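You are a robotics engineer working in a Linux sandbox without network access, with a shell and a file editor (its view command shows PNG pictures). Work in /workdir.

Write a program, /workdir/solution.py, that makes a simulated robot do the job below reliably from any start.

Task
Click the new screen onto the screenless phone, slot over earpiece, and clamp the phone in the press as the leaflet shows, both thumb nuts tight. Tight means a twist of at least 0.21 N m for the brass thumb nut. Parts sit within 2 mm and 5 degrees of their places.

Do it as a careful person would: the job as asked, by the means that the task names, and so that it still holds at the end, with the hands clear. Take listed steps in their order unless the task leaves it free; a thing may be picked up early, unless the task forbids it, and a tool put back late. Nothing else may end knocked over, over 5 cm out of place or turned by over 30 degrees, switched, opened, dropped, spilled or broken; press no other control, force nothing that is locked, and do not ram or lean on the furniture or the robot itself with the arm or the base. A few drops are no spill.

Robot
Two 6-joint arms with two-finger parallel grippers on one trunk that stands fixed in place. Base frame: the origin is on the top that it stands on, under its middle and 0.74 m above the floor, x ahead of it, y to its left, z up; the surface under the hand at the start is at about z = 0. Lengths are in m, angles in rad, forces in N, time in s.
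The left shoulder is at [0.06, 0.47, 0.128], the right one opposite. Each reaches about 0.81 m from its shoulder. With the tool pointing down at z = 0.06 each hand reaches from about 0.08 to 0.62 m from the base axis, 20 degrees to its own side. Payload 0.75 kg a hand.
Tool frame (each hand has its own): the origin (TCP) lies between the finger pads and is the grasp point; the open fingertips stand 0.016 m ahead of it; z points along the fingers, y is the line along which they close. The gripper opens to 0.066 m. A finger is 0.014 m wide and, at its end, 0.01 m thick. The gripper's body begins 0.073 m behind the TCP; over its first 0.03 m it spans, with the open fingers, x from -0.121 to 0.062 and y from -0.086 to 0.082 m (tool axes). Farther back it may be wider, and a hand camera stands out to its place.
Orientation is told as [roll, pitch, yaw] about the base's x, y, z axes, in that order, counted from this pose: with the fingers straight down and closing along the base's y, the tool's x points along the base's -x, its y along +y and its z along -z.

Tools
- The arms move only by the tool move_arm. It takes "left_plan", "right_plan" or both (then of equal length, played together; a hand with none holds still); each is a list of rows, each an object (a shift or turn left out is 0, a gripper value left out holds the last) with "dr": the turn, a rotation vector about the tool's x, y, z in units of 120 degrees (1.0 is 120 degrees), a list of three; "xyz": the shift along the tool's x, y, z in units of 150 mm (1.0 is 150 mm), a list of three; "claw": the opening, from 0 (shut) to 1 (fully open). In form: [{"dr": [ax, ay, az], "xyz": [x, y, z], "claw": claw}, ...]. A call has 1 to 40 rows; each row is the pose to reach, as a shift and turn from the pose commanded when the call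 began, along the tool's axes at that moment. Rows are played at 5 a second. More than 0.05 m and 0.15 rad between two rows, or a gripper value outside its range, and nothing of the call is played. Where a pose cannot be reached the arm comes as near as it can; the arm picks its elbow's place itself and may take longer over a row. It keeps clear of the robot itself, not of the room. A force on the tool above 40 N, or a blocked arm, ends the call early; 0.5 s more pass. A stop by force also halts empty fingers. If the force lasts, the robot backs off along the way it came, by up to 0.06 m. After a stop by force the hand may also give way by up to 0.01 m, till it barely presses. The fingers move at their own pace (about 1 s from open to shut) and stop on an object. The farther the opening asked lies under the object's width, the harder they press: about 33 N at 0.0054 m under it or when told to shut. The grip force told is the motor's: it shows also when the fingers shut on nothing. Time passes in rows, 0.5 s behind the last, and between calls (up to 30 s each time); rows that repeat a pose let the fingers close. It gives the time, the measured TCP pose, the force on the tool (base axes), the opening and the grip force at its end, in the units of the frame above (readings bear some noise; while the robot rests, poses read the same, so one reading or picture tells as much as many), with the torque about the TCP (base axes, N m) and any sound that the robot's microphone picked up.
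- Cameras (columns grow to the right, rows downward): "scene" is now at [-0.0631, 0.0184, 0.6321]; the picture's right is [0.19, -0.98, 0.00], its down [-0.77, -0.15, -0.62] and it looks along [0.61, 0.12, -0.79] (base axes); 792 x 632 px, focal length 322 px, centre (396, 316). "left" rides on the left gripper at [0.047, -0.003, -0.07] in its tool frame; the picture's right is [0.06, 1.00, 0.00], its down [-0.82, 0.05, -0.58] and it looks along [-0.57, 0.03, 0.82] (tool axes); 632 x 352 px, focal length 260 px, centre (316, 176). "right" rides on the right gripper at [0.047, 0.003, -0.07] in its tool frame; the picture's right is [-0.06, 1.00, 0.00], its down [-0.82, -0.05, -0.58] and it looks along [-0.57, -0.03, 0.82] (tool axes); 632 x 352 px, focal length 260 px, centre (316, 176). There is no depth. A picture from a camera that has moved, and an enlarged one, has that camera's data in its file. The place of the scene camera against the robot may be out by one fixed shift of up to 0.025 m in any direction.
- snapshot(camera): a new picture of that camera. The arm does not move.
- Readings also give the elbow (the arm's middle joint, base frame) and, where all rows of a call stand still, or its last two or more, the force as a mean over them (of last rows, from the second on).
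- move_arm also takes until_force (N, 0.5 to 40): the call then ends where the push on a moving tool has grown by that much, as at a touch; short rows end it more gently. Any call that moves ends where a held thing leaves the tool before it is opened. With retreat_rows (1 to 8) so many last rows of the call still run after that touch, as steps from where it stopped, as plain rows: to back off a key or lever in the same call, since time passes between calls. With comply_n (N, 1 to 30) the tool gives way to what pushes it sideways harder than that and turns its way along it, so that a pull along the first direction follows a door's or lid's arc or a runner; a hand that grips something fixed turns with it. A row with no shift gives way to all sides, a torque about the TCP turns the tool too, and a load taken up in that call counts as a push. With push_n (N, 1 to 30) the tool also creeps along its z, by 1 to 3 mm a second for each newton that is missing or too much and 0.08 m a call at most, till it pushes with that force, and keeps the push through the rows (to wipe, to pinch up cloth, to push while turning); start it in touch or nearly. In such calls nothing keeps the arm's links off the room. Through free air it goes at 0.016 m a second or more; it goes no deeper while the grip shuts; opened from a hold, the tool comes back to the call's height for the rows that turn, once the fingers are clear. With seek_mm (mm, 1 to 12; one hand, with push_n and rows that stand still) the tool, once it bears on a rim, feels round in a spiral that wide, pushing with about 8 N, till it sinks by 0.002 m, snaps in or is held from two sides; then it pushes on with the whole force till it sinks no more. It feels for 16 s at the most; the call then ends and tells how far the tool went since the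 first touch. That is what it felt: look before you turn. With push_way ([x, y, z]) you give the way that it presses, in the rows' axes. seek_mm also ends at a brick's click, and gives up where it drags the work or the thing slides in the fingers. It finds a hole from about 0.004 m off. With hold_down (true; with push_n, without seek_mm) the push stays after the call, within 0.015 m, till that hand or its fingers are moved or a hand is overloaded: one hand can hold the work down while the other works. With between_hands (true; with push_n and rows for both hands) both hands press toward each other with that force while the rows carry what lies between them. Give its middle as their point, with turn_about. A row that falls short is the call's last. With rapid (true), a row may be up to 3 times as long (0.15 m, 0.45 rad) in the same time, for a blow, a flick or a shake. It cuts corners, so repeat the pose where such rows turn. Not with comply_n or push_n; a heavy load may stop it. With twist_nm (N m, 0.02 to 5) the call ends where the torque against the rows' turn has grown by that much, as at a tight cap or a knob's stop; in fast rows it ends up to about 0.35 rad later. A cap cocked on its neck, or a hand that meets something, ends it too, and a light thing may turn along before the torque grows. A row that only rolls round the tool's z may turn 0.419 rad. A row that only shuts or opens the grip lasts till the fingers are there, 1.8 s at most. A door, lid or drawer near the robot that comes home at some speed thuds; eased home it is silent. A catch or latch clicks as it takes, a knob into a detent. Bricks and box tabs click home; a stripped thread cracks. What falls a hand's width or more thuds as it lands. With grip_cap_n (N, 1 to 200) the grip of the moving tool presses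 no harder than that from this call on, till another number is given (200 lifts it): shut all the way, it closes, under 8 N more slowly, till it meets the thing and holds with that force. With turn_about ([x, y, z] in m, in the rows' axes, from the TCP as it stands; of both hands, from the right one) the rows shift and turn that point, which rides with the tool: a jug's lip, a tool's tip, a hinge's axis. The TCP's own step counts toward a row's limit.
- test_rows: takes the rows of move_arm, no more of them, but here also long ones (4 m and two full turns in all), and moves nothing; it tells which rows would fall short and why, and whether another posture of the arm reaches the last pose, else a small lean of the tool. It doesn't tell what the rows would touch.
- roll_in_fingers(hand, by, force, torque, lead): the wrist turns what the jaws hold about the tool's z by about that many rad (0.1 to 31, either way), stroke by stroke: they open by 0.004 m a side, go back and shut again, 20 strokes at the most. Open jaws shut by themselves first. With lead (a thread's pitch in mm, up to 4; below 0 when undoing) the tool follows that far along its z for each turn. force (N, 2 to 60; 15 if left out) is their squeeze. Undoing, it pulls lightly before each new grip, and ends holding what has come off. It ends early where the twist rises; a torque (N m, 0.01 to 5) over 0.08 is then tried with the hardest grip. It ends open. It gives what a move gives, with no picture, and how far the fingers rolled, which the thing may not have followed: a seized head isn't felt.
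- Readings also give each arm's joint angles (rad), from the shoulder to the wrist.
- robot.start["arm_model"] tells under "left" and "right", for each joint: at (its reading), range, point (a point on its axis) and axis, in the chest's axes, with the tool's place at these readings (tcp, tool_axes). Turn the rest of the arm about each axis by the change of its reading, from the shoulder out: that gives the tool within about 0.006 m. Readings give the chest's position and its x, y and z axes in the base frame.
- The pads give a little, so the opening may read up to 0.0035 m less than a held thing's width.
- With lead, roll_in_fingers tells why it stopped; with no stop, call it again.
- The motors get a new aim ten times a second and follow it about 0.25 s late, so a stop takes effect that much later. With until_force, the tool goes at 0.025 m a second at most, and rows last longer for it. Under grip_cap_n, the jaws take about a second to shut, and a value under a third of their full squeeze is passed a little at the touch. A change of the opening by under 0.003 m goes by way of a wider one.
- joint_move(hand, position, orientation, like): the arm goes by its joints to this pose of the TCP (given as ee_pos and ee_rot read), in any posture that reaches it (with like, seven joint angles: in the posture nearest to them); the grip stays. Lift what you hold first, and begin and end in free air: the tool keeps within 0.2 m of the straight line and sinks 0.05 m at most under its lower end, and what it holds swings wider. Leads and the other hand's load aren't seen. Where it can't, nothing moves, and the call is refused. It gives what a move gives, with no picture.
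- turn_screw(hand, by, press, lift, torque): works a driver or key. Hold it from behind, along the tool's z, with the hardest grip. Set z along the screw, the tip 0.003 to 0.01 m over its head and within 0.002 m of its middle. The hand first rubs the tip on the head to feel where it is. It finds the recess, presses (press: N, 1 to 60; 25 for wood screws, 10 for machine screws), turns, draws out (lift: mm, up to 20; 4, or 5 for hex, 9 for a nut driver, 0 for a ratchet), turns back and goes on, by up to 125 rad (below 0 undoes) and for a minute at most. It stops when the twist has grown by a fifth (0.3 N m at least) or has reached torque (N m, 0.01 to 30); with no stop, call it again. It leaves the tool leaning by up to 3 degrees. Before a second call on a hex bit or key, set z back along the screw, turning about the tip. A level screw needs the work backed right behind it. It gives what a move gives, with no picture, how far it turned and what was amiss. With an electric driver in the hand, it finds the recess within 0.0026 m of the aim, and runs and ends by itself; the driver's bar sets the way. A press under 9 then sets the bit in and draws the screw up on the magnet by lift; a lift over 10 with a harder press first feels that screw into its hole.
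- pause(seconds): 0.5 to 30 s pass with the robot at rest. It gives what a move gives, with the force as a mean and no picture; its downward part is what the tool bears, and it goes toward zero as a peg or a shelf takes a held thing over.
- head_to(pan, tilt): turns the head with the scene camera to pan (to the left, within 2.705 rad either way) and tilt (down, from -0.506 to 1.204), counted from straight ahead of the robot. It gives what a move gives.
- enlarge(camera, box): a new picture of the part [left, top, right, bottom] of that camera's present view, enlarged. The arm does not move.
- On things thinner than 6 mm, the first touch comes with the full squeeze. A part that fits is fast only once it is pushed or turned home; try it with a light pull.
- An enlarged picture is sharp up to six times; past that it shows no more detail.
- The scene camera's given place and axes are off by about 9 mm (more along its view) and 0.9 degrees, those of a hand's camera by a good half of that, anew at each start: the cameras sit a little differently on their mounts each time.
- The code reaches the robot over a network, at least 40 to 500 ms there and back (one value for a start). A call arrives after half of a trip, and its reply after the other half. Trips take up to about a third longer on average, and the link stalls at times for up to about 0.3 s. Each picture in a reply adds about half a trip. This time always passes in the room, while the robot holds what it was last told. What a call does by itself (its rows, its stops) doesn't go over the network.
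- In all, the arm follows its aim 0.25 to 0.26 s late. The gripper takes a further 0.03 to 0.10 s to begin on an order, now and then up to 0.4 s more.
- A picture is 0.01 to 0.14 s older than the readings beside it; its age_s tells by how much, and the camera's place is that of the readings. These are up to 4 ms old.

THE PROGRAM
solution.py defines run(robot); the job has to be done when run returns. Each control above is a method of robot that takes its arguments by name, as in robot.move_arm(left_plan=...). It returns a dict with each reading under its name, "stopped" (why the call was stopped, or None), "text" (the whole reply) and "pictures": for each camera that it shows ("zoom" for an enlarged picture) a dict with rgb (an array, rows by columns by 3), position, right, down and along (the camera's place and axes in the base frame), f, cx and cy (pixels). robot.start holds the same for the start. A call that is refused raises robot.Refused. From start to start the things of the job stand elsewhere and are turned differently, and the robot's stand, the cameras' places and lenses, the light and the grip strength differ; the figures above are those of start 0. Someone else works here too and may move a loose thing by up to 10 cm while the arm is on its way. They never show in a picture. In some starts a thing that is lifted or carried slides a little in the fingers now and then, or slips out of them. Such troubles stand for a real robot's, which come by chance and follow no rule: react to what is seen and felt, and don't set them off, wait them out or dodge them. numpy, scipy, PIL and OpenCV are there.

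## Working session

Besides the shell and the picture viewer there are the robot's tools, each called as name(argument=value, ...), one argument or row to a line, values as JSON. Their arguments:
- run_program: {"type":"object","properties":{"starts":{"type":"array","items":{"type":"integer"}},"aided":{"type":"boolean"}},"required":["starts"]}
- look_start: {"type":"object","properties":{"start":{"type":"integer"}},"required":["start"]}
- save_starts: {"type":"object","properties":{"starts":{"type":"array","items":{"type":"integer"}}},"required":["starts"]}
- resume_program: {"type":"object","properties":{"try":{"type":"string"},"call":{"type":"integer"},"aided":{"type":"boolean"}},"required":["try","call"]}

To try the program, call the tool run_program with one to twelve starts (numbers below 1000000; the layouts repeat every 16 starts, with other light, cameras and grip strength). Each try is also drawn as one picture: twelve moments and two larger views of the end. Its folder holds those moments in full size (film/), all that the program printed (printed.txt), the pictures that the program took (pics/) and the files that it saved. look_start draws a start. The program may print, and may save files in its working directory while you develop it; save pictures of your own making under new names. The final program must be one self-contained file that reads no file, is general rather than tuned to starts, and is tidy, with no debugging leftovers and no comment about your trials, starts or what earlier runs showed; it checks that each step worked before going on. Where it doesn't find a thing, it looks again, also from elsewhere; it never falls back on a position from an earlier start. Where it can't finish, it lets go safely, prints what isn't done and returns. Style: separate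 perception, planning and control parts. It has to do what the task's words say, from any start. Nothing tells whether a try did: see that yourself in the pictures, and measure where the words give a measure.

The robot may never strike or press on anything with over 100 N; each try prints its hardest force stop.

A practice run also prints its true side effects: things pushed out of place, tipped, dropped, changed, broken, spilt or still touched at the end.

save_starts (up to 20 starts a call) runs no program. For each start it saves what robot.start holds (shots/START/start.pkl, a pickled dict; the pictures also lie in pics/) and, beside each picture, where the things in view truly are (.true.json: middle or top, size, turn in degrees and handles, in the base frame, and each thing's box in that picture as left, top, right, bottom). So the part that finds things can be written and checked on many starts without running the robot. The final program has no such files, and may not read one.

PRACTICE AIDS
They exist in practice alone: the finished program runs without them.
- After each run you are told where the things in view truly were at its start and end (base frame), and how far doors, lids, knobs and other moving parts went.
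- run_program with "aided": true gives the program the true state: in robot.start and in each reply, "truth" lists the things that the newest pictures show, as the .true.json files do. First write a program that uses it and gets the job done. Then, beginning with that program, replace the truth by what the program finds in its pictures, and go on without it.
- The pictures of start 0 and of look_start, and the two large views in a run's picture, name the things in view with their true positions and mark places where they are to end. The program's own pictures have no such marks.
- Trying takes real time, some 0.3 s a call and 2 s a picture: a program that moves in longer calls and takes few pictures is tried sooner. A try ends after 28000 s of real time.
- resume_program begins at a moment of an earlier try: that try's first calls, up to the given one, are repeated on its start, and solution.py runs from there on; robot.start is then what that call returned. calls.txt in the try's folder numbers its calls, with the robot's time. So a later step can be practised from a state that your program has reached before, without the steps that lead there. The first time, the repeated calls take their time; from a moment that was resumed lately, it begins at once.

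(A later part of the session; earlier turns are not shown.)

```bash
cd /workdir; cat dev/debug.py; cat dev/exp22.py; cat dev/seg.sh; cat dev/brief.sh; cat /tmp/stackfit.py
```

```text
# ---- development only ----
import pickle as _pickle, time as _time, os as _os, traceback as _tb, sys as _sys
import warnings as _w; _w.simplefilter('ignore', UserWarning)
np.set_printoptions(precision=2, suppress=True, linewidth=200)
_n = {'calls': 0, 'pic': 0, 't0': _time.time()}
_log = []
_pics = []
def _say(*a):
    with open('log.txt', 'a') as f: print('[%3d %4.0fs]' % (_n['calls'], _time.time() - _n['t0']), *a, file=f)
_print = print
def print(*a, **k):
    if k: return _print(*a, **k)
    _print(*a); _say(*a)
def _p(T):
    r = Rotation.from_matrix(T[:3, :3]).as_euler('xyz', degrees=True)
    return '(%.1f %.1f %.1f | %.1f %.1f %.1f)' % (*(T[:3, 3] * 1e3), *r)
def _d(v):
    return '(%.2f %.2f %.2f | %.2f %.2f %.2f)' % (*(v[:3] * 1e3), *(v[3:] / DEG))
class _Robot:
    def __init__(s, r): s._r = r; s.start = r.start; s.Refused = r.Refused
    def __getattr__(s, k):
        if k.startswith('_'): raise AttributeError(k)
        f = getattr(s._r, k)
        def g(**kw):
            out = f(**kw); _n['calls'] += 1
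            t = out.get('text', '')
            if k in ('snapshot', 'enlarge'): _pics.append(out); del _pics[:-2]
            extra = [l for l in t.split('\n') if not l.startswith(('clock', 'left_', 'right_', 'chest', 'head pan', 'left joints allow', 'right joints allow', 'stops so far'))]
            if out.get('stopped') or out.get('heard') or (k not in ('snapshot', 'enlarge') and any(extra)): _say('   ', k, 'stopped:', out.get('stopped'), extra)
            return out
        return g
def _draw(fit, tag):
    views = []
    for v, _ in fit.pairs:
        if v not in views: views.append(v)
    ims = []
    for v in views:
        im = cv2.resize(np.clip(v.rgb[:, :, ::-1], 0, 255).astype(np.uint8), None, fx=1.5, fy=1.5, interpolation=cv2.INTER_CUBIC)
        for s in fit.sights:
            if s.view is v:
                good = (s.trust > 0) & (np.abs(s.misses()) < np.maximum(0.9, 0.35 * s.per_mm))
                for p, g in zip(s.pixels, good):
                    q = (p + 0.5) * 1.5 - 0.5
                    cv2.circle(im, (int(q[0] * 16), int(q[1] * 16)), 16, (255, 255, 0) if g else (255, 0, 255), -1, cv2.LINE_AA, 4)
        ims.append(im)
    w = max(i.shape[1] for i in ims)
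    cv2.imwrite('fit_%03d_%s.jpg' % (_n['calls'], tag), np.vstack([np.pad(i, ((0, 0), (0, w - i.shape[1]), (0, 0))) for i in ims]), [1, 88])
_last = {}
def _wrap(cls, name, after=None, before=None):
    f = getattr(cls, name)
    def g(self, *a, **k):
        b = before(self, *a, **k) if before else None
        out = f(self, *a, **k)
        if after: after(self, out, b, *a, **k)
        return out
    setattr(cls, name, g)
_wrap(Fit, 'refine', lambda s, o, b, *a, **k: _last.update(fit=s))
def _agree(fit):
    return ' '.join('%s%s:%.2f/%d' % ('c.' if s.view.camera.parent else 'f.', s.body.name, s.agreement(), len(s.edges)) for s in fit.sights if len(s.edges) >= 8)
def _sight_before(s, arm, *a, **k):
    part = a[0] if a else None
    return arm.hand.world.copy(), (part.local.copy() if part else None)
def _sight_after(tag):
    def f(s, out, b, arm, *a, **k):
        fit = _last['fit']; _draw(fit, tag); part = a[0] if a else None
        _say(tag, part.name if part else '', out, k, 'hand moved', _d(between(b[0], arm.hand.world)), 'err', _d(arm.error.at(arm.q)))
        _say('      ', _agree(fit))
        if tag == 'nut': _say('       nut in press', _p(inv(s.press.world) @ part.world), 'moved', _d(between(b[1], part.local)))
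        if tag == 'stack':
            _say('       part moved', _d(between(b[1], part.local)), 'in press', _p(inv(s.press.world) @ part.world), 'in hand', _p(DOWN @ inv(arm.hand.world) @ part.world))
            far = [v for v, _ in fit.pairs if v.camera is s.scene]; close = [v for v, _ in fit.pairs if v.camera is not s.scene]
            if far and out and False:
                T0 = part.world.copy(); f2 = Fit([(far[0], part)] + [(far[0], x) for x in s.stack if x is not part], {part: spread(20, 20, 5, 5 if part.shape.symmetry else .01), s.scene: spread(5, 5, 1, 1)}, s.blockers()).refine((1, .8, .5, .5))
                _say('       scene-only shift (base)', (part.world - T0)[:3, 3] * 1e3, 'rot', between(T0, part.world)[3:] / DEG); f2.undo()
        if tag == 'part':
            _say('       tip in part', apply(inv(part.world) @ arm.hand.world, FINGER_TIP) * 1e3)
    return f
_wrap(Bench, 'sight_part', _sight_after('part'), _sight_before)
_wrap(Bench, 'sight_stack', _sight_after('stack'), _sight_before)
_wrap(Bench, 'sight_nut', _sight_after('nut'), _sight_before)
_wrap(Bench, 'align_with_arm', _sight_after('align'), _sight_before)
_wrap(Bench, 'find', lambda s, o, b, part, *a, **k: (_draw(_last['fit'], 'find') if o is not None else 0, _say('find', part.name, o is not None, _p(part.world), _agree(_last['fit']))))
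_wrap(Bench, 'survey', lambda s, o, b: [_say('  ', x.name, _p(x.world)) for x in s.known])
def _played(s, out, b, aims, claw=None, **k):
    _log.append((s.side, _n['calls'], _sys._getframe(2).f_code.co_name, np.array(aims), s.q.copy(), s.bias.copy(), s.reply[s.side + '_force']))
    _say('   ', s.side[0], '/'.join(_sys._getframe(i).f_code.co_name for i in (2, 3, 4, 5) if _sys._getframe(i).f_code.co_name not in ('g', 'follow', '_dropping_play')), len(aims), 'rows; at', _p(s.hand.world @ DOWN), 'lag', np.round((s.q - s.aim - s.sag(s.q)) * 1e3, 1), 'F', s.reply[s.side + '_force'], 'Tz', s.reply[s.side + '_torque'][2], 'gap %.1f' % (s.gap * 1e3))
_wrap(Arm, 'play', _played)
_wrap(Planner, 'best', lambda s, o, b, part, *a, **k: _say('plan', part.name, None if o is None else ('%.2f' % o.cost, o.arm.side, 'grasp', _p(o.grasp @ DOWN), 'goal', _p(o.goal))))
_wrap(Turner, 'twist', lambda s, o, b, arm: _say('      twist %.2f wound %.3f lag %.3f Tz %.2f' % (o, arm.wound, arm.roll_lag, arm.reply[arm.side + '_torque'][2])))
_wrap(Turner, 'turn_on', lambda s, o, b, nut, *a, **k: _say('TURN', s.bench.nuts.index(nut), a, '%.2f' % o, 'S' if s.clicked() else 'p', 'z %.2f' % (nut.world[2, 3] * 1e3)))
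def _save(job, k):
    robots = [(o, o.robot) for o in [job, job.bench] + job.arms]
    for o, _ in robots: o.robot = None
    for a in job.arms:
        a.reply = {x: y for x, y in a.reply.items() if x != 'pictures'}
    class P(_pickle.Pickler):
        def reducer_override(s, o):
            if isinstance(o, type) and o.__name__ in globals() and globals()[o.__name__] is o and o.__module__ == Job.__module__: return eval, (o.__name__,)
            return NotImplemented
    with open('state_%d.pkl' % k, 'wb') as f: P(f).dump(job)
    for o, r in robots: o.robot = r
    _say('=== saved state', k, 'at call', _n['calls'])
def _keep_before(s, arm, part, wide=False, *a):
    if wide and part.rides_on(arm.hand) and not a and part.name == 'nut':
        _save(_last['job'], 1000 + _n['calls']); return 1000 + _n['calls']
def _keep_after(s, out, b, arm, part, *a):
    if b: _pickle.dump(([{'pictures': p['pictures']} for p in _pics], arm.side, arm.hand.world, part.world), open('pics_%d.pkl' % b, 'wb'))
_wrap(Bench, 'sight_held', lambda s, o, b, arm, part: (_draw(_last['fit'], 'held'), _say('held', part.name, o, _agree(_last['fit']), 'moved', _d(between(b[1], part.local)), 'in hand', _p(DOWN @ part.local))), _sight_before)
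def _load(path, robot):
    class U(_pickle.Unpickler):
        def find_class(s, m, n):
            if n == 'eval': return lambda x: globals()[x]
            return super().find_class(m, n)
    job = U(open(path, 'rb')).load()
    for o in [job, job.bench] + job.arms: o.robot = robot
    return job
def run(robot):
    robot = _Robot(robot); first = 0
    if RESUME:
        job = _load('/workdir/runs/%s/state_%d.pkl' % RESUME[:2], robot); first = RESUME[1]; _n['calls'] = RESUME[2]
        job.planner = Planner(job.bench, job.arms)
        for n in job.bench.nuts: n.shape = nut_shape()
        if not hasattr(job, 'sounds'):
            job.sounds = ['snap']
            for a in job.arms: a.sounds = job.sounds; a.load = 0.0; a.hand.shape = gripper_shape()
            for n in job.bench.nuts: n.shape = nut_shape()
        for a in job.arms: a.chain.clockwise = -np.sign(a.chain.axes[ROLL, 2])
        job.handler = Handler(job.arms, job.bench, job.planner, job.clicked)
        job.turner = Turner(job.bench, job.planner, job.handler)
    else:
        job = Job(robot)
        for a in job.arms: _say(a.side, 'mount', _d(between(a.mount, a.camera.local)))
    _last['job'] = job
    try:
        if 'experiment' in globals(): first = experiment(job)
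        if first is None: return
        for k, (name, step) in enumerate(job.steps()):
            if k < first or k > LAST: continue
            _say('=== step', k, name); step(); _save(job, k + 1)
        if LAST > 50: job.withdraw()
    except Trouble:
        print(_tb.format_exc()); job.withdraw()
    except Exception:
        print(_tb.format_exc())
    finally:
        print('SOUNDS', job.sounds, 'calls', _n['calls'], 'real %.0f' % (_time.time() - _n['t0']))
        _pickle.dump(_log, open('log.pkl', 'wb'))
def _st(job): return 'S' if job.clicked() else 'p'
def _wait(job,arm,n=3):
    s=''
    for _ in range(n):
        arm.command(job.robot.pause,seconds=0.5); s+=_st(job)
    return s
def _tr(job,arm):
    r=job.robot.snapshot(camera=arm.side); P = job.bench.press.world[:2, 3]
    print('P   TRUTH   ',[(t['name'][:5],t['centre'],t['yaw'],t['tilt'],t['foot_top_z']) for t in r.get('truth',[]) if norm(np.array(t['centre'][:2]) - P) < 0.1 and 'press' != t['name'][-5:]])
def push(job,part,x,y,n=5,step=4*MM):
    b=job.bench; arm,T=job.planner.touch(part,x*MM,y*MM)
    job.handler.make_room_for(arm)
    if norm((arm.hand.world-T)[:3,3])>60*MM: arm.travel(raised(T,12*MM),claw=0.0); b.sight_stack(arm,part,True)
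    else: arm.go(raised(T,12*MM),claw=0.0)
    arm.go(raised(T,2*MM)); arm.settle(lambda q: (arm.true_pose(q) - T)[:2, 3], lambda m: norm(m) < 1.5 * MM, 2); out=[_st(job)]; base=arm.aim.copy()
    for k in list(range(1,n+1))+[n//2]:
        arm.play([arm.by_shoulder(base,-step*(k+1))]); s=_st(job)
        out.append('%.1f/%.1f:%s'%(apply(arm.hand.world,FINGER_TIP)[2]*1e3,arm.reply[arm.side+'_force'][2],s+_wait(job,arm,2)))
    tip=apply(inv(b.press.world)@arm.hand.world,FINGER_TIP)*1e3
    arm.go(raised(T,15*MM)); s=_st(job)
    print('P push',part.name,x,y,' '.join(out),'up',s+_wait(job,arm),'tip',tip)
    return arm
def _plate(job,tag):
    b=job.bench; out=[]
    far=b.zoom(b.press.world,b.press.shape,10*MM)
    Fit([(far,x) for x in b.stack],{b.scene:spread(.2,.2,.03,.03),b.plate:spread(1,1,.5,.3),b.pad:spread(1,1,.5,.3)},b.blockers()).refine((1.5,1,.6,.5,.5))
    print('P   ',tag,_st(job),'plate',_p(inv(b.press.world)@b.plate.world),'pad',_p(inv(b.press.world)@b.pad.world))
def _wake(job):
    for a in job.arms:
        a.read(job.robot.start)
    for a in job.arms:
        if a.hand.world[2,3]<0.15: a.rest(); a.parked=False
        else: a.aim=a.chain.inverse(pose((0.3, a.chain.shoulder[1], 0.22)) @ DOWN); a.parked=True
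_wrap(Turner, 'turn_on', lambda s, o, b, nut, *a, **k: _seq.append('%d:%.2f%s'%(s.bench.nuts.index(nut),o,_st(_last['job']))))
_seq=[]
def experiment(job):
    b=job.bench; job.sounds[:]=['pop']; _wake(job); t=job.turner
    nuts=[x for x in reversed(b.stack) if x in b.nuts]
    for cycle in range(4):
        s=''
        for nut in nuts:
            arm=t.go_to(nut,False); t.spin(arm,nut,-3.0); s+=_st(job)
        print('P loosened',s,_wait(job,arm)); job.handler.make_room_for(None); _plate(job,'loose')
        for _ in range(2):
            arm=push(job,b.plate,0,0,n=2,step=3.5*MM)
            if job.clicked(): break
        _plate(job,'pushed'); del _seq[:]
        Turner.LAPS=[1.0,1.3]+12*[0.6]+20*[1.6]
        t.tighten(nuts); print('P tightened',_seq,_wait(job,arm,4)); job.handler.make_room_for(None); _plate(job,'tight'); _tr(job,arm)
        nuts=nuts[::-1]
#!/bin/bash
# seg.sh run from to [width]
awk -F'[][]' -v lo=$2 -v hi=$3 '{split($2,a," "); if (a[1]>=lo && a[1]<=hi) print}' runs/$1/log.txt | cut -c1-${4:-200}
#!/bin/bash
# brief.sh run_folder : the main events of a try
grep -E "=== step|Trying|While|Stopped|Trouble|heard|stopped: [a-z]|TURN|SOUNDS| False |plan |Error|FORCED|INSTALLED|INSPECTED|find " runs/$1/log.txt | cut -c1-${2:-170}
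exec(open('/workdir/dev/off.py').read())
import sys
def series(run):
    m=picmap(run)
    zs=[(c,p) for c,p in m.items() if 'zoom' in p and c>100]
    press=Body('press',press_shape())
    parts={'mould':(mould_shape(),14),'phone':(phone_shape(),22),'pad':(slab_shape(96.9,28,8,'dark'),29.5),'plate':(slab_shape(99.85,27.05,10,'red'),37.5)}
    last=load(zs[-1][1]); cam=Body('cam',local=camera_pose(last)); v=View(last,cam)
    T=candidates(v,parts['plate'][0],37.5*MM,(0.2,0.4,-0.2,0.25),1)[0][1]
    px,py=T[:2,3]; press.local=flat(px,py,0,np.pi/2); F=flat(px,py,0,-np.pi/2)
    B={k:Body(k,s,raised(F,z*MM)) for k,(s,z) in parts.items()}
    bl=[press]+list(B.values()); rig=Body('rig',local=press.world.copy()); cam.attach(rig)
    Fit([(v,b) for b in bl],{rig:spread(10,14,1,2)},bl).search((10,5,2.5,1.2)).refine()
    out=[]; home=rig.local.copy()
    for c,p in zs:
        v=View(load(p),cam)
        if not v.inside(v.project(apply(press.world,[(-.11,0,0),(.11,0,0)]))[0],-30).all() or v.colour('red').mean()<0.08: continue
        for k,(s,z) in parts.items(): B[k].local=raised(F,z*MM)
        rig.local=home.copy()
        f=Fit([(v,b) for b in (press,B['mould'],B['plate'])],{rig:spread(.3,.3,.02,.05),B['plate']:spread(.7,1,1.5,.4),B['mould']:spread(.5,.05,.03,.2)},bl).refine((2,1.5,1,.6,.5,.5))
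        o=between(raised(F,37.5*MM),B['plate'].world)
        if f.agreement(B['plate'])>0.5: out.append('%d:%.1f/%.1f/%.1f'%(c,o[2]*1e3,o[3]/DEG,o[4]/DEG))
    print(run,' '.join(out[:2]),'...',' '.join(out[-9:]))
for r in sys.argv[1:]: series(r)
```

```bash
cd /workdir; ls shots/407 shots/407/pics; cat shots/407/pics/*scene*.true.json | head -120; cat dev/off.py; ls runs/049_start407/pics | tail -40
```

```text
shots/407:
pics
start.pkl

shots/407/pics:
000_left.json
000_left.png
000_left.true.json
000_right.json
000_right.png
000_right.true.json
000_scene.json
000_scene.png
000_scene.true.json
{"time_s": 0.0, "things": [{"name": "green phone mould", "centre": [0.155, 0.086, 0.009], "size": [0.194, 0.066, 0.012], "yaw": 81.0, "tilt": 1, "foot_top_z": [0.0, 0.017], "box": [294, 371, 401, 416]}, {"name": "screenless pink phone", "centre": [0.251, -0.288, 0.018], "size": [0.125, 0.059, 0.007], "yaw": -82.0, "tilt": 0, "foot_top_z": [0.014, 0.021], "box": [501, 328, 568, 361]}, {"name": "black press pad", "centre": [0.265, 0.285, 0.018], "size": [0.194, 0.056, 0.008], "yaw": -76.0, "tilt": 0, "foot_top_z": [0.014, 0.022], "box": [203, 318, 304, 364]}, {"name": "red pressure plate", "centre": [0.345, 0.305, 0.019], "size": [0.2, 0.054, 0.01], "yaw": -76.0, "tilt": 0, "foot_top_z": [0.014, 0.024], "box": [204, 288, 301, 329]}, {"name": "new white screen", "centre": [0.336, -0.276, 0.015], "size": [0.122, 0.056, 0.002], "yaw": -82.0, "tilt": 0, "foot_top_z": [0.014, 0.016], "box": [489, 298, 549, 325]}, {"name": "brass thumb nut", "centre": [0.154, -0.057, 0.008], "size": [0.03, 0.03, 0.016], "yaw": -56.0, "tilt": 0, "foot_top_z": [0.0, 0.016], "box": [415, 383, 432, 401]}, {"name": "brass thumb nut", "centre": [0.425, -0.017, 0.008], "size": [0.03, 0.03, 0.016], "yaw": 54.0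, "tilt": 0, "foot_top_z": [0.0, 0.016], "box": [393, 275, 407, 288]}, {"name": "grey press mat", "centre": [0.263, 0.284, 0.007], "size": [0.23, 0.25, 0.014], "yaw": -76.0, "tilt": 0, "foot_top_z": [0.0, 0.014], "box": [195, 288, 318, 416]}, {"name": "screen press leaflet", "centre": [0.61, -0.057, 0.133], "size": [0.42, 0.193, 0.265], "yaw": -86.0, "tilt": 0, "foot_top_z": [0.0, 0.265], "box": [317, 115, 510, 260]}, {"name": "grey screen mat", "centre": [0.331, -0.299, 0.007], "size": [0.23, 0.25, 0.014], "yaw": -82.0, "tilt": 0, "foot_top_z": [0.0, 0.014], "box": [463, 268, 603, 375]}]}import sys; sys.path.insert(0,'/workdir/dev')
from util import *
import time, os
os.chdir('/tmp')
exec(srcs(*sorted(glob.glob('/workdir/src/*.py'))))
exec(open('/workdir/dev/debug.py').read())
def _say(*a): _print('[%.0fs]' % (_time.time()-_n['t0']), *a, flush=True)
print=_print
class Fake:
    """answers pictures from a run's stored ones"""
    def __init__(s, run, scene, zooms):
        s.scene=load('/workdir/runs/%s/pics/%03d_scene'%(run,scene)); s.zooms=[load('/workdir/runs/%s/pics/%03d_zoom'%(run,k)) for k in zooms]
    def snapshot(s, camera): return {'pictures':{'scene':s.scene}}
    def enlarge(s, camera, box):
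        c=np.array([(box[0]+box[2])/2,(box[1]+box[3])/2]); d=(c-[s.scene['cx'],s.scene['cy']])/s.scene['f']
        def off(z): return np.abs((d*z['f']+[z['cx'],z['cy']])/z['rgb'].shape[1::-1]-.5).max()
        z=min(s.zooms,key=off) if s.zooms else None
        return {'pictures':{'zoom':z if z is not None and off(z)<.42 else s.scene}}
def state(run,k,robot=None):
    job=_load('/workdir/runs/%s/state_%d.pkl'%(run,k),robot)
    for n in job.bench.nuts: n.shape=nut_shape()
    job.planner=Planner(job.bench,job.arms); job.handler=Handler(job.arms,job.bench,job.planner,job.clicked)
    for a in job.arms: a.hand.local=pose((0.3,a.chain.shoulder[1],0.22))@DOWN
    return job
def picmap(run):
    calls=[l.split() for l in open('/workdir/runs/%s/calls.txt'%run)]
    calls=[int(c[0]) for c in calls if c[-1] in ('snapshot','enlarge')]
    pics=[p for p in sorted(glob.glob('/workdir/runs/%s/pics/*.png'%run),key=lambda p:int(os.path.basename(p).split('_')[0])) if not os.path.basename(p).startswith('000')]
    return dict(zip(calls,pics))
class Replay(Fake):
    """the scene picture before a call and the zooms since"""
    def __init__(s, run, call):
        m=picmap(run); k=max(c for c in m if c<=call and 'scene' in m[c])
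        s.scene=load(m[k]); s.zooms=[load(m[c]) for c in m if k<c<=call and 'zoom' in m[c]]
385_right.json
385_right.png
389_right.json
389_right.png
391_right.json
391_right.png
392_zoom.json
392_zoom.png
394_right.json
394_right.png
395_zoom.json
395_zoom.png
397_right.json
397_right.png
398_zoom.json
398_zoom.png
401_right.json
401_right.png
402_zoom.json
402_zoom.png
405_right.json
405_right.png
406_zoom.json
406_zoom.png
408_right.json
408_right.png
409_zoom.json
409_zoom.png
439_right.json
439_right.png
440_zoom.json
440_zoom.png
445_right.json
445_right.png
446_zoom.json
446_zoom.png
605_right.json
605_right.png
606_zoom.json
606_zoom.png
```

```bash
cd /workdir; cat src/c_vision.py
```

```text
# =============================================================================
# Perception
# =============================================================================

def ramp(x, low, high):
    return np.clip((x - low) / (high - low), 0, 1)


class View:
    """One picture and the camera body that took it. Only the latest maps made from pictures are kept."""

    def __init__(self, picture, camera):
        self.camera = camera
        self.rgb = np.array(picture['rgb'][:, :, :3])
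        self.f = float(picture['f'])
        self.centre = np.array([picture['cx'], picture['cy']], float) - 0.5
        self.size = np.array(self.rgb.shape[1::-1])

    def project(self, points):
        local = apply(inv(self.camera.world), points)
        depth = np.maximum(local[..., 2], 1e-3)
        return self.centre + self.f * local[..., :2] / depth[..., None], local

    def inside(self, pixels, margin=3):
        return np.all((pixels >= margin) & (pixels <= self.size - 1 - margin), axis=-1)

    @lru_cache(maxsize=4)
    def smooth(self, sigma):
        return cv2.GaussianBlur(self.rgb.astype(np.float32), (0, 0), sigma)

    @lru_cache(maxsize=12)
    def colour(self, name):
        """How much each pixel (0 to 1) belongs to a colour class."""
        r, g, b = np.moveaxis(self.smooth(0.7), 2, 0) + 6
        value = np.maximum(np.maximum(r, g), b)
        light = max(np.percentile(value, 85), 120)
        warmth = (r - b) / value
        if name == 'green':
            out = ramp((g - r) / g, 0.15, 0.3) * ramp((g - b) / g, 0.03, 0.12)
        elif name == 'red':
            out = ramp((r - g) / r, 0.47, 0.57)
        elif name == 'brass':
            out = ramp((g - b) / g, 0.32, 0.44) * ramp((r - g) / r, 0.55, 0.47) * ramp((r - g) / r, -0.15, -0.05)
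        elif name == 'brass or glare':
            out = np.maximum(self.colour('brass'), ramp(g, 240, 250) * ramp(g - r, -16, -9))
        elif name == 'dark':
            out = ramp(value / light, 0.53, 0.21) * ramp(np.abs(warmth), 0.5, 0.35)
        elif name == 'dim':
            out = ramp(value / light, 0.75, 0.5) * ramp(np.abs(warmth), 0.5, 0.35)
        elif name == 'white':
            out = ramp(np.minimum(g, b) / light, 0.55, 0.8)
        else:
            usual = np.percentile(warmth[value > 0.6 * light], 75)
            out = ramp(usual - warmth, 0.06, 0.12) * ramp(value / light, 0.35, 0.45) * ramp((g - r) / g, 0.25, 0.15)
        return out.astype(np.float32)

    @lru_cache(maxsize=2)
    def ridges(self):
        """Edge strength (0 to 1) for eight directions of the edge's normal."""
        image = self.smooth(1.0)
        scale = 8 * (image.mean(axis=2, keepdims=True) + 40)
        gx, gy = cv2.Sobel(image, -1, 1, 0) / scale, cv2.Sobel(image, -1, 0, 1) / scale
        xx, xy, yy = (np.einsum('vuc,vuc->vu', a, b) for a, b in ((gx, gx), (gx, gy), (gy, gy)))
        maps = []
        for cos, sin in np.float32([(np.cos(a), np.sin(a)) for a in np.arange(8) * np.pi / 8]):
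            across = np.maximum(xx * cos ** 2 + xy * (2 * cos * sin) + yy * sin ** 2, 0)
            strength = np.maximum(np.sqrt(across) - 1.5 * np.sqrt(np.maximum(xx + yy - across, 0)) - 0.008, 0)
            maps.append(strength / (strength + 0.03))
        return maps


def hidden(points, eye, bodies):
    """Which of the points the bodies' solids hide from the eye."""
    out = np.zeros(len(points), bool)
    for body in bodies:
        T = inv(body.world)
        start, end = apply(T, points), apply(T, eye)
        for planes in body.shape.solids:
            a = start @ planes[:, :3].T + planes[:, 3] + 0.12 * MM
            b = planes[:, :3] @ end + planes[:, 3] + 0.12 * MM
            if np.all(b < 0):
                continue
            cross = a / np.where(np.abs(a - b) < 1e-12, 1e-12, a - b)
            enter = np.where(a > 0, np.where(b > 0, 2.0, cross), 0.0).max(axis=1)
            leave = np.where((a <= 0) & (b > 0), cross, 1.0).min(axis=1)
            out |= enter < leave
    return out


def patch_points(view, body, box, blockers):
    """The visible ones of 21 points on a colour patch (x0, x1, y0, y1) of a body."""
    grid = [(x * MM, y * MM, body.shape.top) for x in np.linspace(*box[:2], 7) for y in np.linspace(*box[2:], 3)]
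    points = apply(body.world, grid)
    others = [other for other in blockers if other is not body]
    return points[view.inside(view.project(points)[0]) & ~hidden(points, view.camera.world[:3, 3], others)]


def colour_share(view, body, blockers):
    """The share of a body's visible patches that have their colour."""
    shares, weights = [], []
    for name, weight, *box in body.shape.patches:
        u, v = view.project(patch_points(view, body, box, blockers))[0].round().astype(int).T
        if weight > 0 and len(u):
            shares.append(view.colour(name)[v, u].mean())
            weights.append(weight * len(u))
    return float(np.average(shares, weights=weights)) if shares else 0.0


def outline_match(view, body, colour):
    """How well (0 to 1) a body's outline and the pixels of a colour round about cover each other."""
    mask = np.zeros(view.size[::-1], np.uint8)
    for corners in body.shape.corners:
        cv2.fillConvexPoly(mask, cv2.convexHull(np.int32(view.project(apply(body.world, corners))[0].round())), 1)
    near = cv2.dilate(mask, np.ones((int(np.sqrt(mask.sum()) / 2) + 1,) * 2, np.uint8)) > 0
    drawn, seen = mask[near], view.colour(colour)[near]
    return float(np.minimum(drawn, seen).sum() / max(np.maximum(drawn, seen).sum(), 1))


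class Sight:
    """The edges of one body that one view should show."""

    def __init__(self, view, body, blockers):
        self.view, self.body = view, body
        eye = view.camera.world[:3, 3]
        edges = body.shape.edges_from(apply(inv(body.world), eye))
        points = apply(body.world, edges[:, :3])
        pixels, local = view.project(points)
        keep = np.flatnonzero(view.inside(pixels) & (local[:, 2] > 0.01))
        self.index = keep[~hidden(points[keep], eye, set(blockers) | {body})]
        self.edges = edges[self.index]
        self.found = np.zeros((len(self.index), 2))
        self.trust = np.zeros(len(self.index))
        self.update()

    def update(self):
        T = self.body.world
        self.points = apply(T, self.edges[:, :3])
        self.pixels, local = self.view.project(self.points)
        ahead = self.view.project(self.points + 1e-4 * self.edges[:, 3:6] @ T[:3, :3].T)[0] - self.pixels
        self.tangent = ahead / np.maximum(np.linalg.norm(ahead, axis=1, keepdims=True), 1e-9)
        self.normal = np.c_[-self.tangent[:, 1], self.tangent[:, 0]]
        self.per_mm = self.view.f * MM / np.maximum(local[:, 2], 0.01)

    def measure(self, reach):
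        """Look across each edge, up to reach (mm), for the nearest clear step in colour."""
        if not len(self.edges):
            return
        window = np.maximum(reach * self.per_mm, 1.5)
        step = max(0.5, window.max() / 24)
        offsets = step * np.arange(-int(window.max() / step) - 3, int(window.max() / step) + 4)
        image = self.view.smooth(0.6 if step < 1 else 1.2)
        across = self.pixels[:, None] + offsets[None, :, None] * self.normal[:, None]
        strips = []
        for along in (-1.5, 0.0, 1.5):
            at = (across + along * self.tangent[:, None]).astype(np.float32)
            strips.append(cv2.remap(image, at[..., 0], at[..., 1], cv2.INTER_CUBIC, borderMode=cv2.BORDER_REPLICATE))
        profile = sum(strips) / 3
        slope = np.gradient(profile, step, axis=1)
        contrast = self.edges[:, 6:9]
        strength = np.where(contrast.any(axis=1)[:, None], np.einsum('nlc,nc->nl', slope, contrast),
                            np.linalg.norm(slope, axis=2))
        askew = np.linalg.norm(strips[2] - strips[0], axis=2) / 3
        clear = np.maximum(strength - askew - 1.5, 0) / (profile.mean(axis=2) + 40)
        clear = clear / (clear + 0.04)
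        peak = np.zeros(strength.shape, bool)
        peak[:, 1:-1] = (strength[:, 1:-1] >= strength[:, :-2]) & (strength[:, 1:-1] > strength[:, 2:])
        peak &= (np.abs(offsets) <= window[:, None]) & self.view.inside(across, 1)
        worth = peak * clear * np.exp(-(offsets / window[:, None]) ** 2)
        rows, best = np.arange(len(worth)), np.clip(worth.argmax(axis=1), 1, len(offsets) - 2)
        before, middle, after = (strength[rows, best + k] for k in (-1, 0, 1))
        fine = np.clip(0.5 * (before - after) / np.minimum(before - 2 * middle + after, -1e-6), -0.5, 0.5)
        self.found = self.pixels + (offsets[best] + fine * step)[:, None] * self.normal
        self.trust = np.where(worth[rows, best] > 0.05, clear[rows, best], 0.0)

    def misses(self):
        return np.einsum('ni,ni->n', self.found - self.pixels, self.normal)

    def agreement(self):
        """The share of the expected edges that the picture shows in their place."""
        if len(self.edges) < 8:
            return 0.0
        good = (self.trust > 0) & (np.abs(self.misses()) < np.maximum(0.9, 0.35 * self.per_mm))
        return float(np.average(good, weights=self.edges[:, 9]))


def image_motion(view, body, points, free):
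    """How the points' pixels move with each free body's six pose numbers."""
    camera = view.camera.world
    local = apply(inv(camera), points)
    depth = np.maximum(local[:, 2], 0.01)
    lens = np.zeros((len(points), 2, 3))
    lens[:, 0, 0] = lens[:, 1, 1] = view.f / depth
    lens[:, :, 2] = -view.f * local[:, :2] / depth[:, None] ** 2
    lens = lens @ camera[:3, :3].T
    J = np.zeros((len(points), 2, 6 * len(free)))
    for k, mover in enumerate(free):
        sign = int(body.rides_on(mover)) - int(view.camera.rides_on(mover))
        if sign:
            T = mover.world
            J[:, :, 6 * k:6 * k + 3] = sign * lens @ T[:3, :3]
            J[:, :, 6 * k + 3:6 * k + 6] = sign * np.cross((points - T[:3, 3])[:, None], lens) @ T[:3, :3]
    return J


class Fit:
    """Moves free bodies until their shapes lie on the pictures.

    pairs lists (view, body); free maps a body to the spread of its pose about
    where it is now; blockers are the bodies that may hide edges.
    """

    def __init__(self, pairs, free, blockers):
        self.pairs, self.free, self.blockers = pairs, list(free), blockers
        self.start = [body.local.copy() for body in self.free]
        self.sigma = np.concatenate([free[body] for body in self.free])
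        self.sights = []

    def offset(self):
        return np.concatenate([between(T, body.local) for T, body in zip(self.start, self.free)])

    def step(self, change):
        for k, body in enumerate(self.free):
            body.local = moved(body.local, change[6 * k:6 * k + 6])

    def undo(self):
        for T, body in zip(self.start, self.free):
            body.local = T.copy()

    def look(self):
        self.sights = [Sight(view, body, self.blockers) for view, body in self.pairs]
        return self.sights

    def search(self, blurs=(5.0, 2.5, 1.2), trials=3000):
        """A random search over blurred edge and colour maps (blurs in mm), for poses that are far off."""
        rng = np.random.default_rng(0)
        width = None
        for blur in blurs:
            terms = [term for sight in self.look() for term in self._search_terms(sight, blur)]
            if not terms:
                break
            stiffness = sum(np.einsum('nia,nib->ab', J, J) / scale ** 2 for _, _, J, _, _, scale in terms)
            stiffness /= sum(len(term[1]) for term in terms)
            for reach, count in ((width, 2 * trials), (blur, trials)):
                precision = np.diag(self.sigma ** -2.0) + (stiffness / reach ** 2 if reach else 0)
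                root = np.linalg.cholesky(np.linalg.inv(precision))
                if reach == width:
                    best = np.zeros(len(self.sigma))
                changes = best + np.vstack([0 * best, rng.standard_normal((count, len(best))) @ root.T])
                score = -0.006 * (((changes + self.offset()) / self.sigma) ** 2).sum(axis=1)
                score += self._search_score(terms, changes.astype(np.float32))
                best = changes[score.argmax()]
            self.step(best)
            width = blur * 1.1
        return self

    def _search_terms(self, sight, blur):
        view, body = sight.view, sight.body
        if len(sight.edges) < 6:
            return
        scale = float(np.median(sight.per_mm))
        shrink = max(1, int(blur * scale / 2))
        sigma = max(0.6 * blur * scale / shrink, 0.6)

        def soften(image, grow):
            if grow:
                image = cv2.dilate(image, np.ones((2 * int(0.4 * blur * scale) + 1,) * 2, np.uint8))
            small = cv2.resize(image, None, fx=1 / shrink, fy=1 / shrink, interpolation=cv2.INTER_AREA)
            return cv2.GaussianBlur(small, (0, 0), sigma)

        def term(maps, layer, points, weights):
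            pixels = (view.project(points)[0] + 0.5) / shrink
            return maps, pixels, image_motion(view, body, points, self.free) / shrink, layer, weights, scale / shrink

        some = slice(None, None, max(1, len(sight.edges) // 120))
        layer = np.round(np.arctan2(sight.normal[some, 1], sight.normal[some, 0]) * 8 / np.pi).astype(int) % 8
        weights = sight.edges[some, 9]
        ridges = np.array([soften(ridge, True) for ridge in view.ridges()])
        yield term(ridges, layer, sight.points[some], weights / weights.sum())
        for name, weight, *box in body.shape.patches:
            points = patch_points(view, body, box, self.blockers)
            if len(points):
                yield term(soften(view.colour(name), False)[None], 0, points, np.full(len(points), weight / 35))

    @staticmethod
    def _search_score(terms, changes):
        score = 0
        for maps, pixels, J, layer, weights, _ in terms:
            at = (np.float32(pixels.reshape(-1)) + changes @ np.float32(J.reshape(-1, J.shape[2]).T)).astype(np.int32)
            u, v = np.clip(at[:, 0::2], 0, maps.shape[2] - 1), np.clip(at[:, 1::2], 0, maps.shape[1] - 1)
            score = score + maps[layer, v, u] @ weights
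        return score

    def refine(self, reaches=(3.0, 2.0, 1.2, 0.8, 0.5, 0.5)):
        """Robust least squares on the edges, in ever narrower windows (mm)."""
        for k, reach in enumerate(reaches):
            if k in (0, len(reaches) - 2):
                self.look()
            for sight in self.sights:
                sight.measure(reach)
            for _ in range(3):
                H, g = np.diag(self.sigma ** -2.0), -self.offset() / self.sigma ** 2
                for sight in self.sights:
                    motion = image_motion(sight.view, sight.body, sight.points, self.free)
                    J = np.einsum('ni,nia->na', sight.normal, motion)
                    miss, weight = sight.misses(), self.weights(sight, reach)
                    H, g = H + J.T @ (J * weight[:, None]), g + J.T @ (weight * miss)
                self.step(np.linalg.solve(H, g))
                for sight in self.sights:
                    sight.update()
        return self

    @staticmethod
    def weights(sight, reach):
        soft = np.maximum(0.35 * reach * sight.per_mm, 0.45)
        noise = 0.5 ** 2 + (0.2 * sight.per_mm) ** 2
        return sight.trust * sight.edges[:, 9] / noise / (1 + (sight.misses() / soft) ** 2)

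    def agreement(self, body=None, view=None):
        """The worst agreement among the sights of this body or view that show enough."""
        shares = [s.agreement() for s in self.sights
                  if body in (None, s.body) and view in (None, s.view) and len(s.edges) >= 8]
        return min(shares, default=0.0)

    def overall(self, view, bodies):
        """The agreement of all that a view should show of these bodies, or None if that is too little."""
        sights = [s for s in self.sights if s.view is view and s.body in bodies]
        counts = [len(s.edges) * (len(s.edges) >= 8) for s in sights]
        return float(np.average([s.agreement() for s in sights], weights=counts)) if sum(counts) >= 25 else None


def candidates(view, shape, height, area, count=3, tilt=0.0):
    """The best places (score, pose) by its colours for a shape in an area (x0, x1, y0, y1), flat or tilted sideways."""
    cell = 3 * MM if shape.length > 0.05 else 1.5 * MM
    margin = int((shape.length / 2 + 15 * MM) / cell)
    corners = np.array([(x, y) for x in area[:2] for y in area[2:]])
    lens = np.array([[view.f, 0, view.centre[0]], [0, view.f, view.centre[1]], [0, 0, 1]]) @ inv(view.camera.world)[:3]
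    ray = view.camera.world[:3, 3] - (*corners.mean(axis=0), height)
    found = []
    for yaw in np.arange(0, max(shape.symmetry, DEG), 5 * DEG):
        T = flat(0, 0, height, yaw) @ pose(turn=(tilt, 0, 0))
        plane = pose(apply(T, (0, 0, shape.top)) * (0, 0, 1))
        plane[:2, :2] = T[:2, :2] - np.outer(ray[:2] / ray[2], T[2, :2])
        if np.linalg.det(plane) < 0.25:
            continue
        extent = corners @ np.linalg.inv(plane[:2, :2]).T
        low = extent.min(axis=0)
        grid = np.array([[0, cell, low[0] - margin * cell], [cell, 0, low[1] - margin * cell], [0, 0, 0], [0, 0, 1]])
        size = (np.ptp(extent, axis=0) / cell).astype(int) + 1
        i, j, score = patch_scores(view, shape, lens @ plane @ grid, size, margin, cell)
        ground = (low + cell * np.c_[i, j]) @ plane[:2, :2].T
        score[((ground < area[0::2]) | (ground > area[1::2])).any(axis=1)] = 0
        for _ in range(count if len(i) else 0):
            k = score.argmax()
            found.append((float(score[k]), shifted(T, (*(ground[k] - shape.top * T[:2, 2]), 0))))
            score[np.hypot(i - i[k], j - j[k]) < 0.7 * shape.width / cell] = 0
    best = []
    for score, T in sorted(found, key=lambda item: -item[0]):
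        apart = all(norm(T[:3, 3] - other[:3, 3]) > 0.7 * shape.width for _, other in best)
        if len(best) < count and score > 0.1 and apart:
            best.append((score, T))
    return best


def patch_scores(view, shape, warp, size, margin, cell):
    """The cells of a grid (warp lays it on the picture) that show a shape's main colour, and how its colours fit."""
    n, m = size
    sums = {name: cv2.integral(cv2.warpPerspective(view.colour(name), warp, (m + 2 * margin, n + 2 * margin),
                                                   flags=cv2.INTER_LINEAR | cv2.WARP_INVERSE_MAP))
            for name in {patch[0] for patch in shape.patches}}
    i, j = np.mgrid[:n, :m].reshape(2, -1)
    score, means = np.ones(len(i)), []
    for k, (name, weight, *box) in enumerate(shape.patches):
        i0, i1, j0, j1 = np.round(np.array(box) * MM / cell).astype(int) + margin + (0, 1, 0, 1)
        S = sums[name]
        if k == 0:
            bands = S[i1:i1 + n] - S[i0:i0 + n]
            keep = (bands[:, j1:j1 + m] - bands[:, j0:j0 + m]).ravel() > 0.3 * (i1 - i0) * (j1 - j0)
            i, j, score = i[keep], j[keep], score[keep]
        total = S[i + i1, j + j1] - S[i + i0, j + j1] - S[i + i1, j + j0] + S[i + i0, j + j0]
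        means.append(np.clip(total / ((i1 - i0) * (j1 - j0)), 0, 1))
        if weight > 0:
            match = means[-1]
        else:
            match = ramp(means[0] - means[-1], 0, 0.3) if name == shape.patches[0][0] == 'dark' else 1 - means[-1]
        score *= (0.04 + 0.96 * match) ** abs(weight)
    return i, j, score
```

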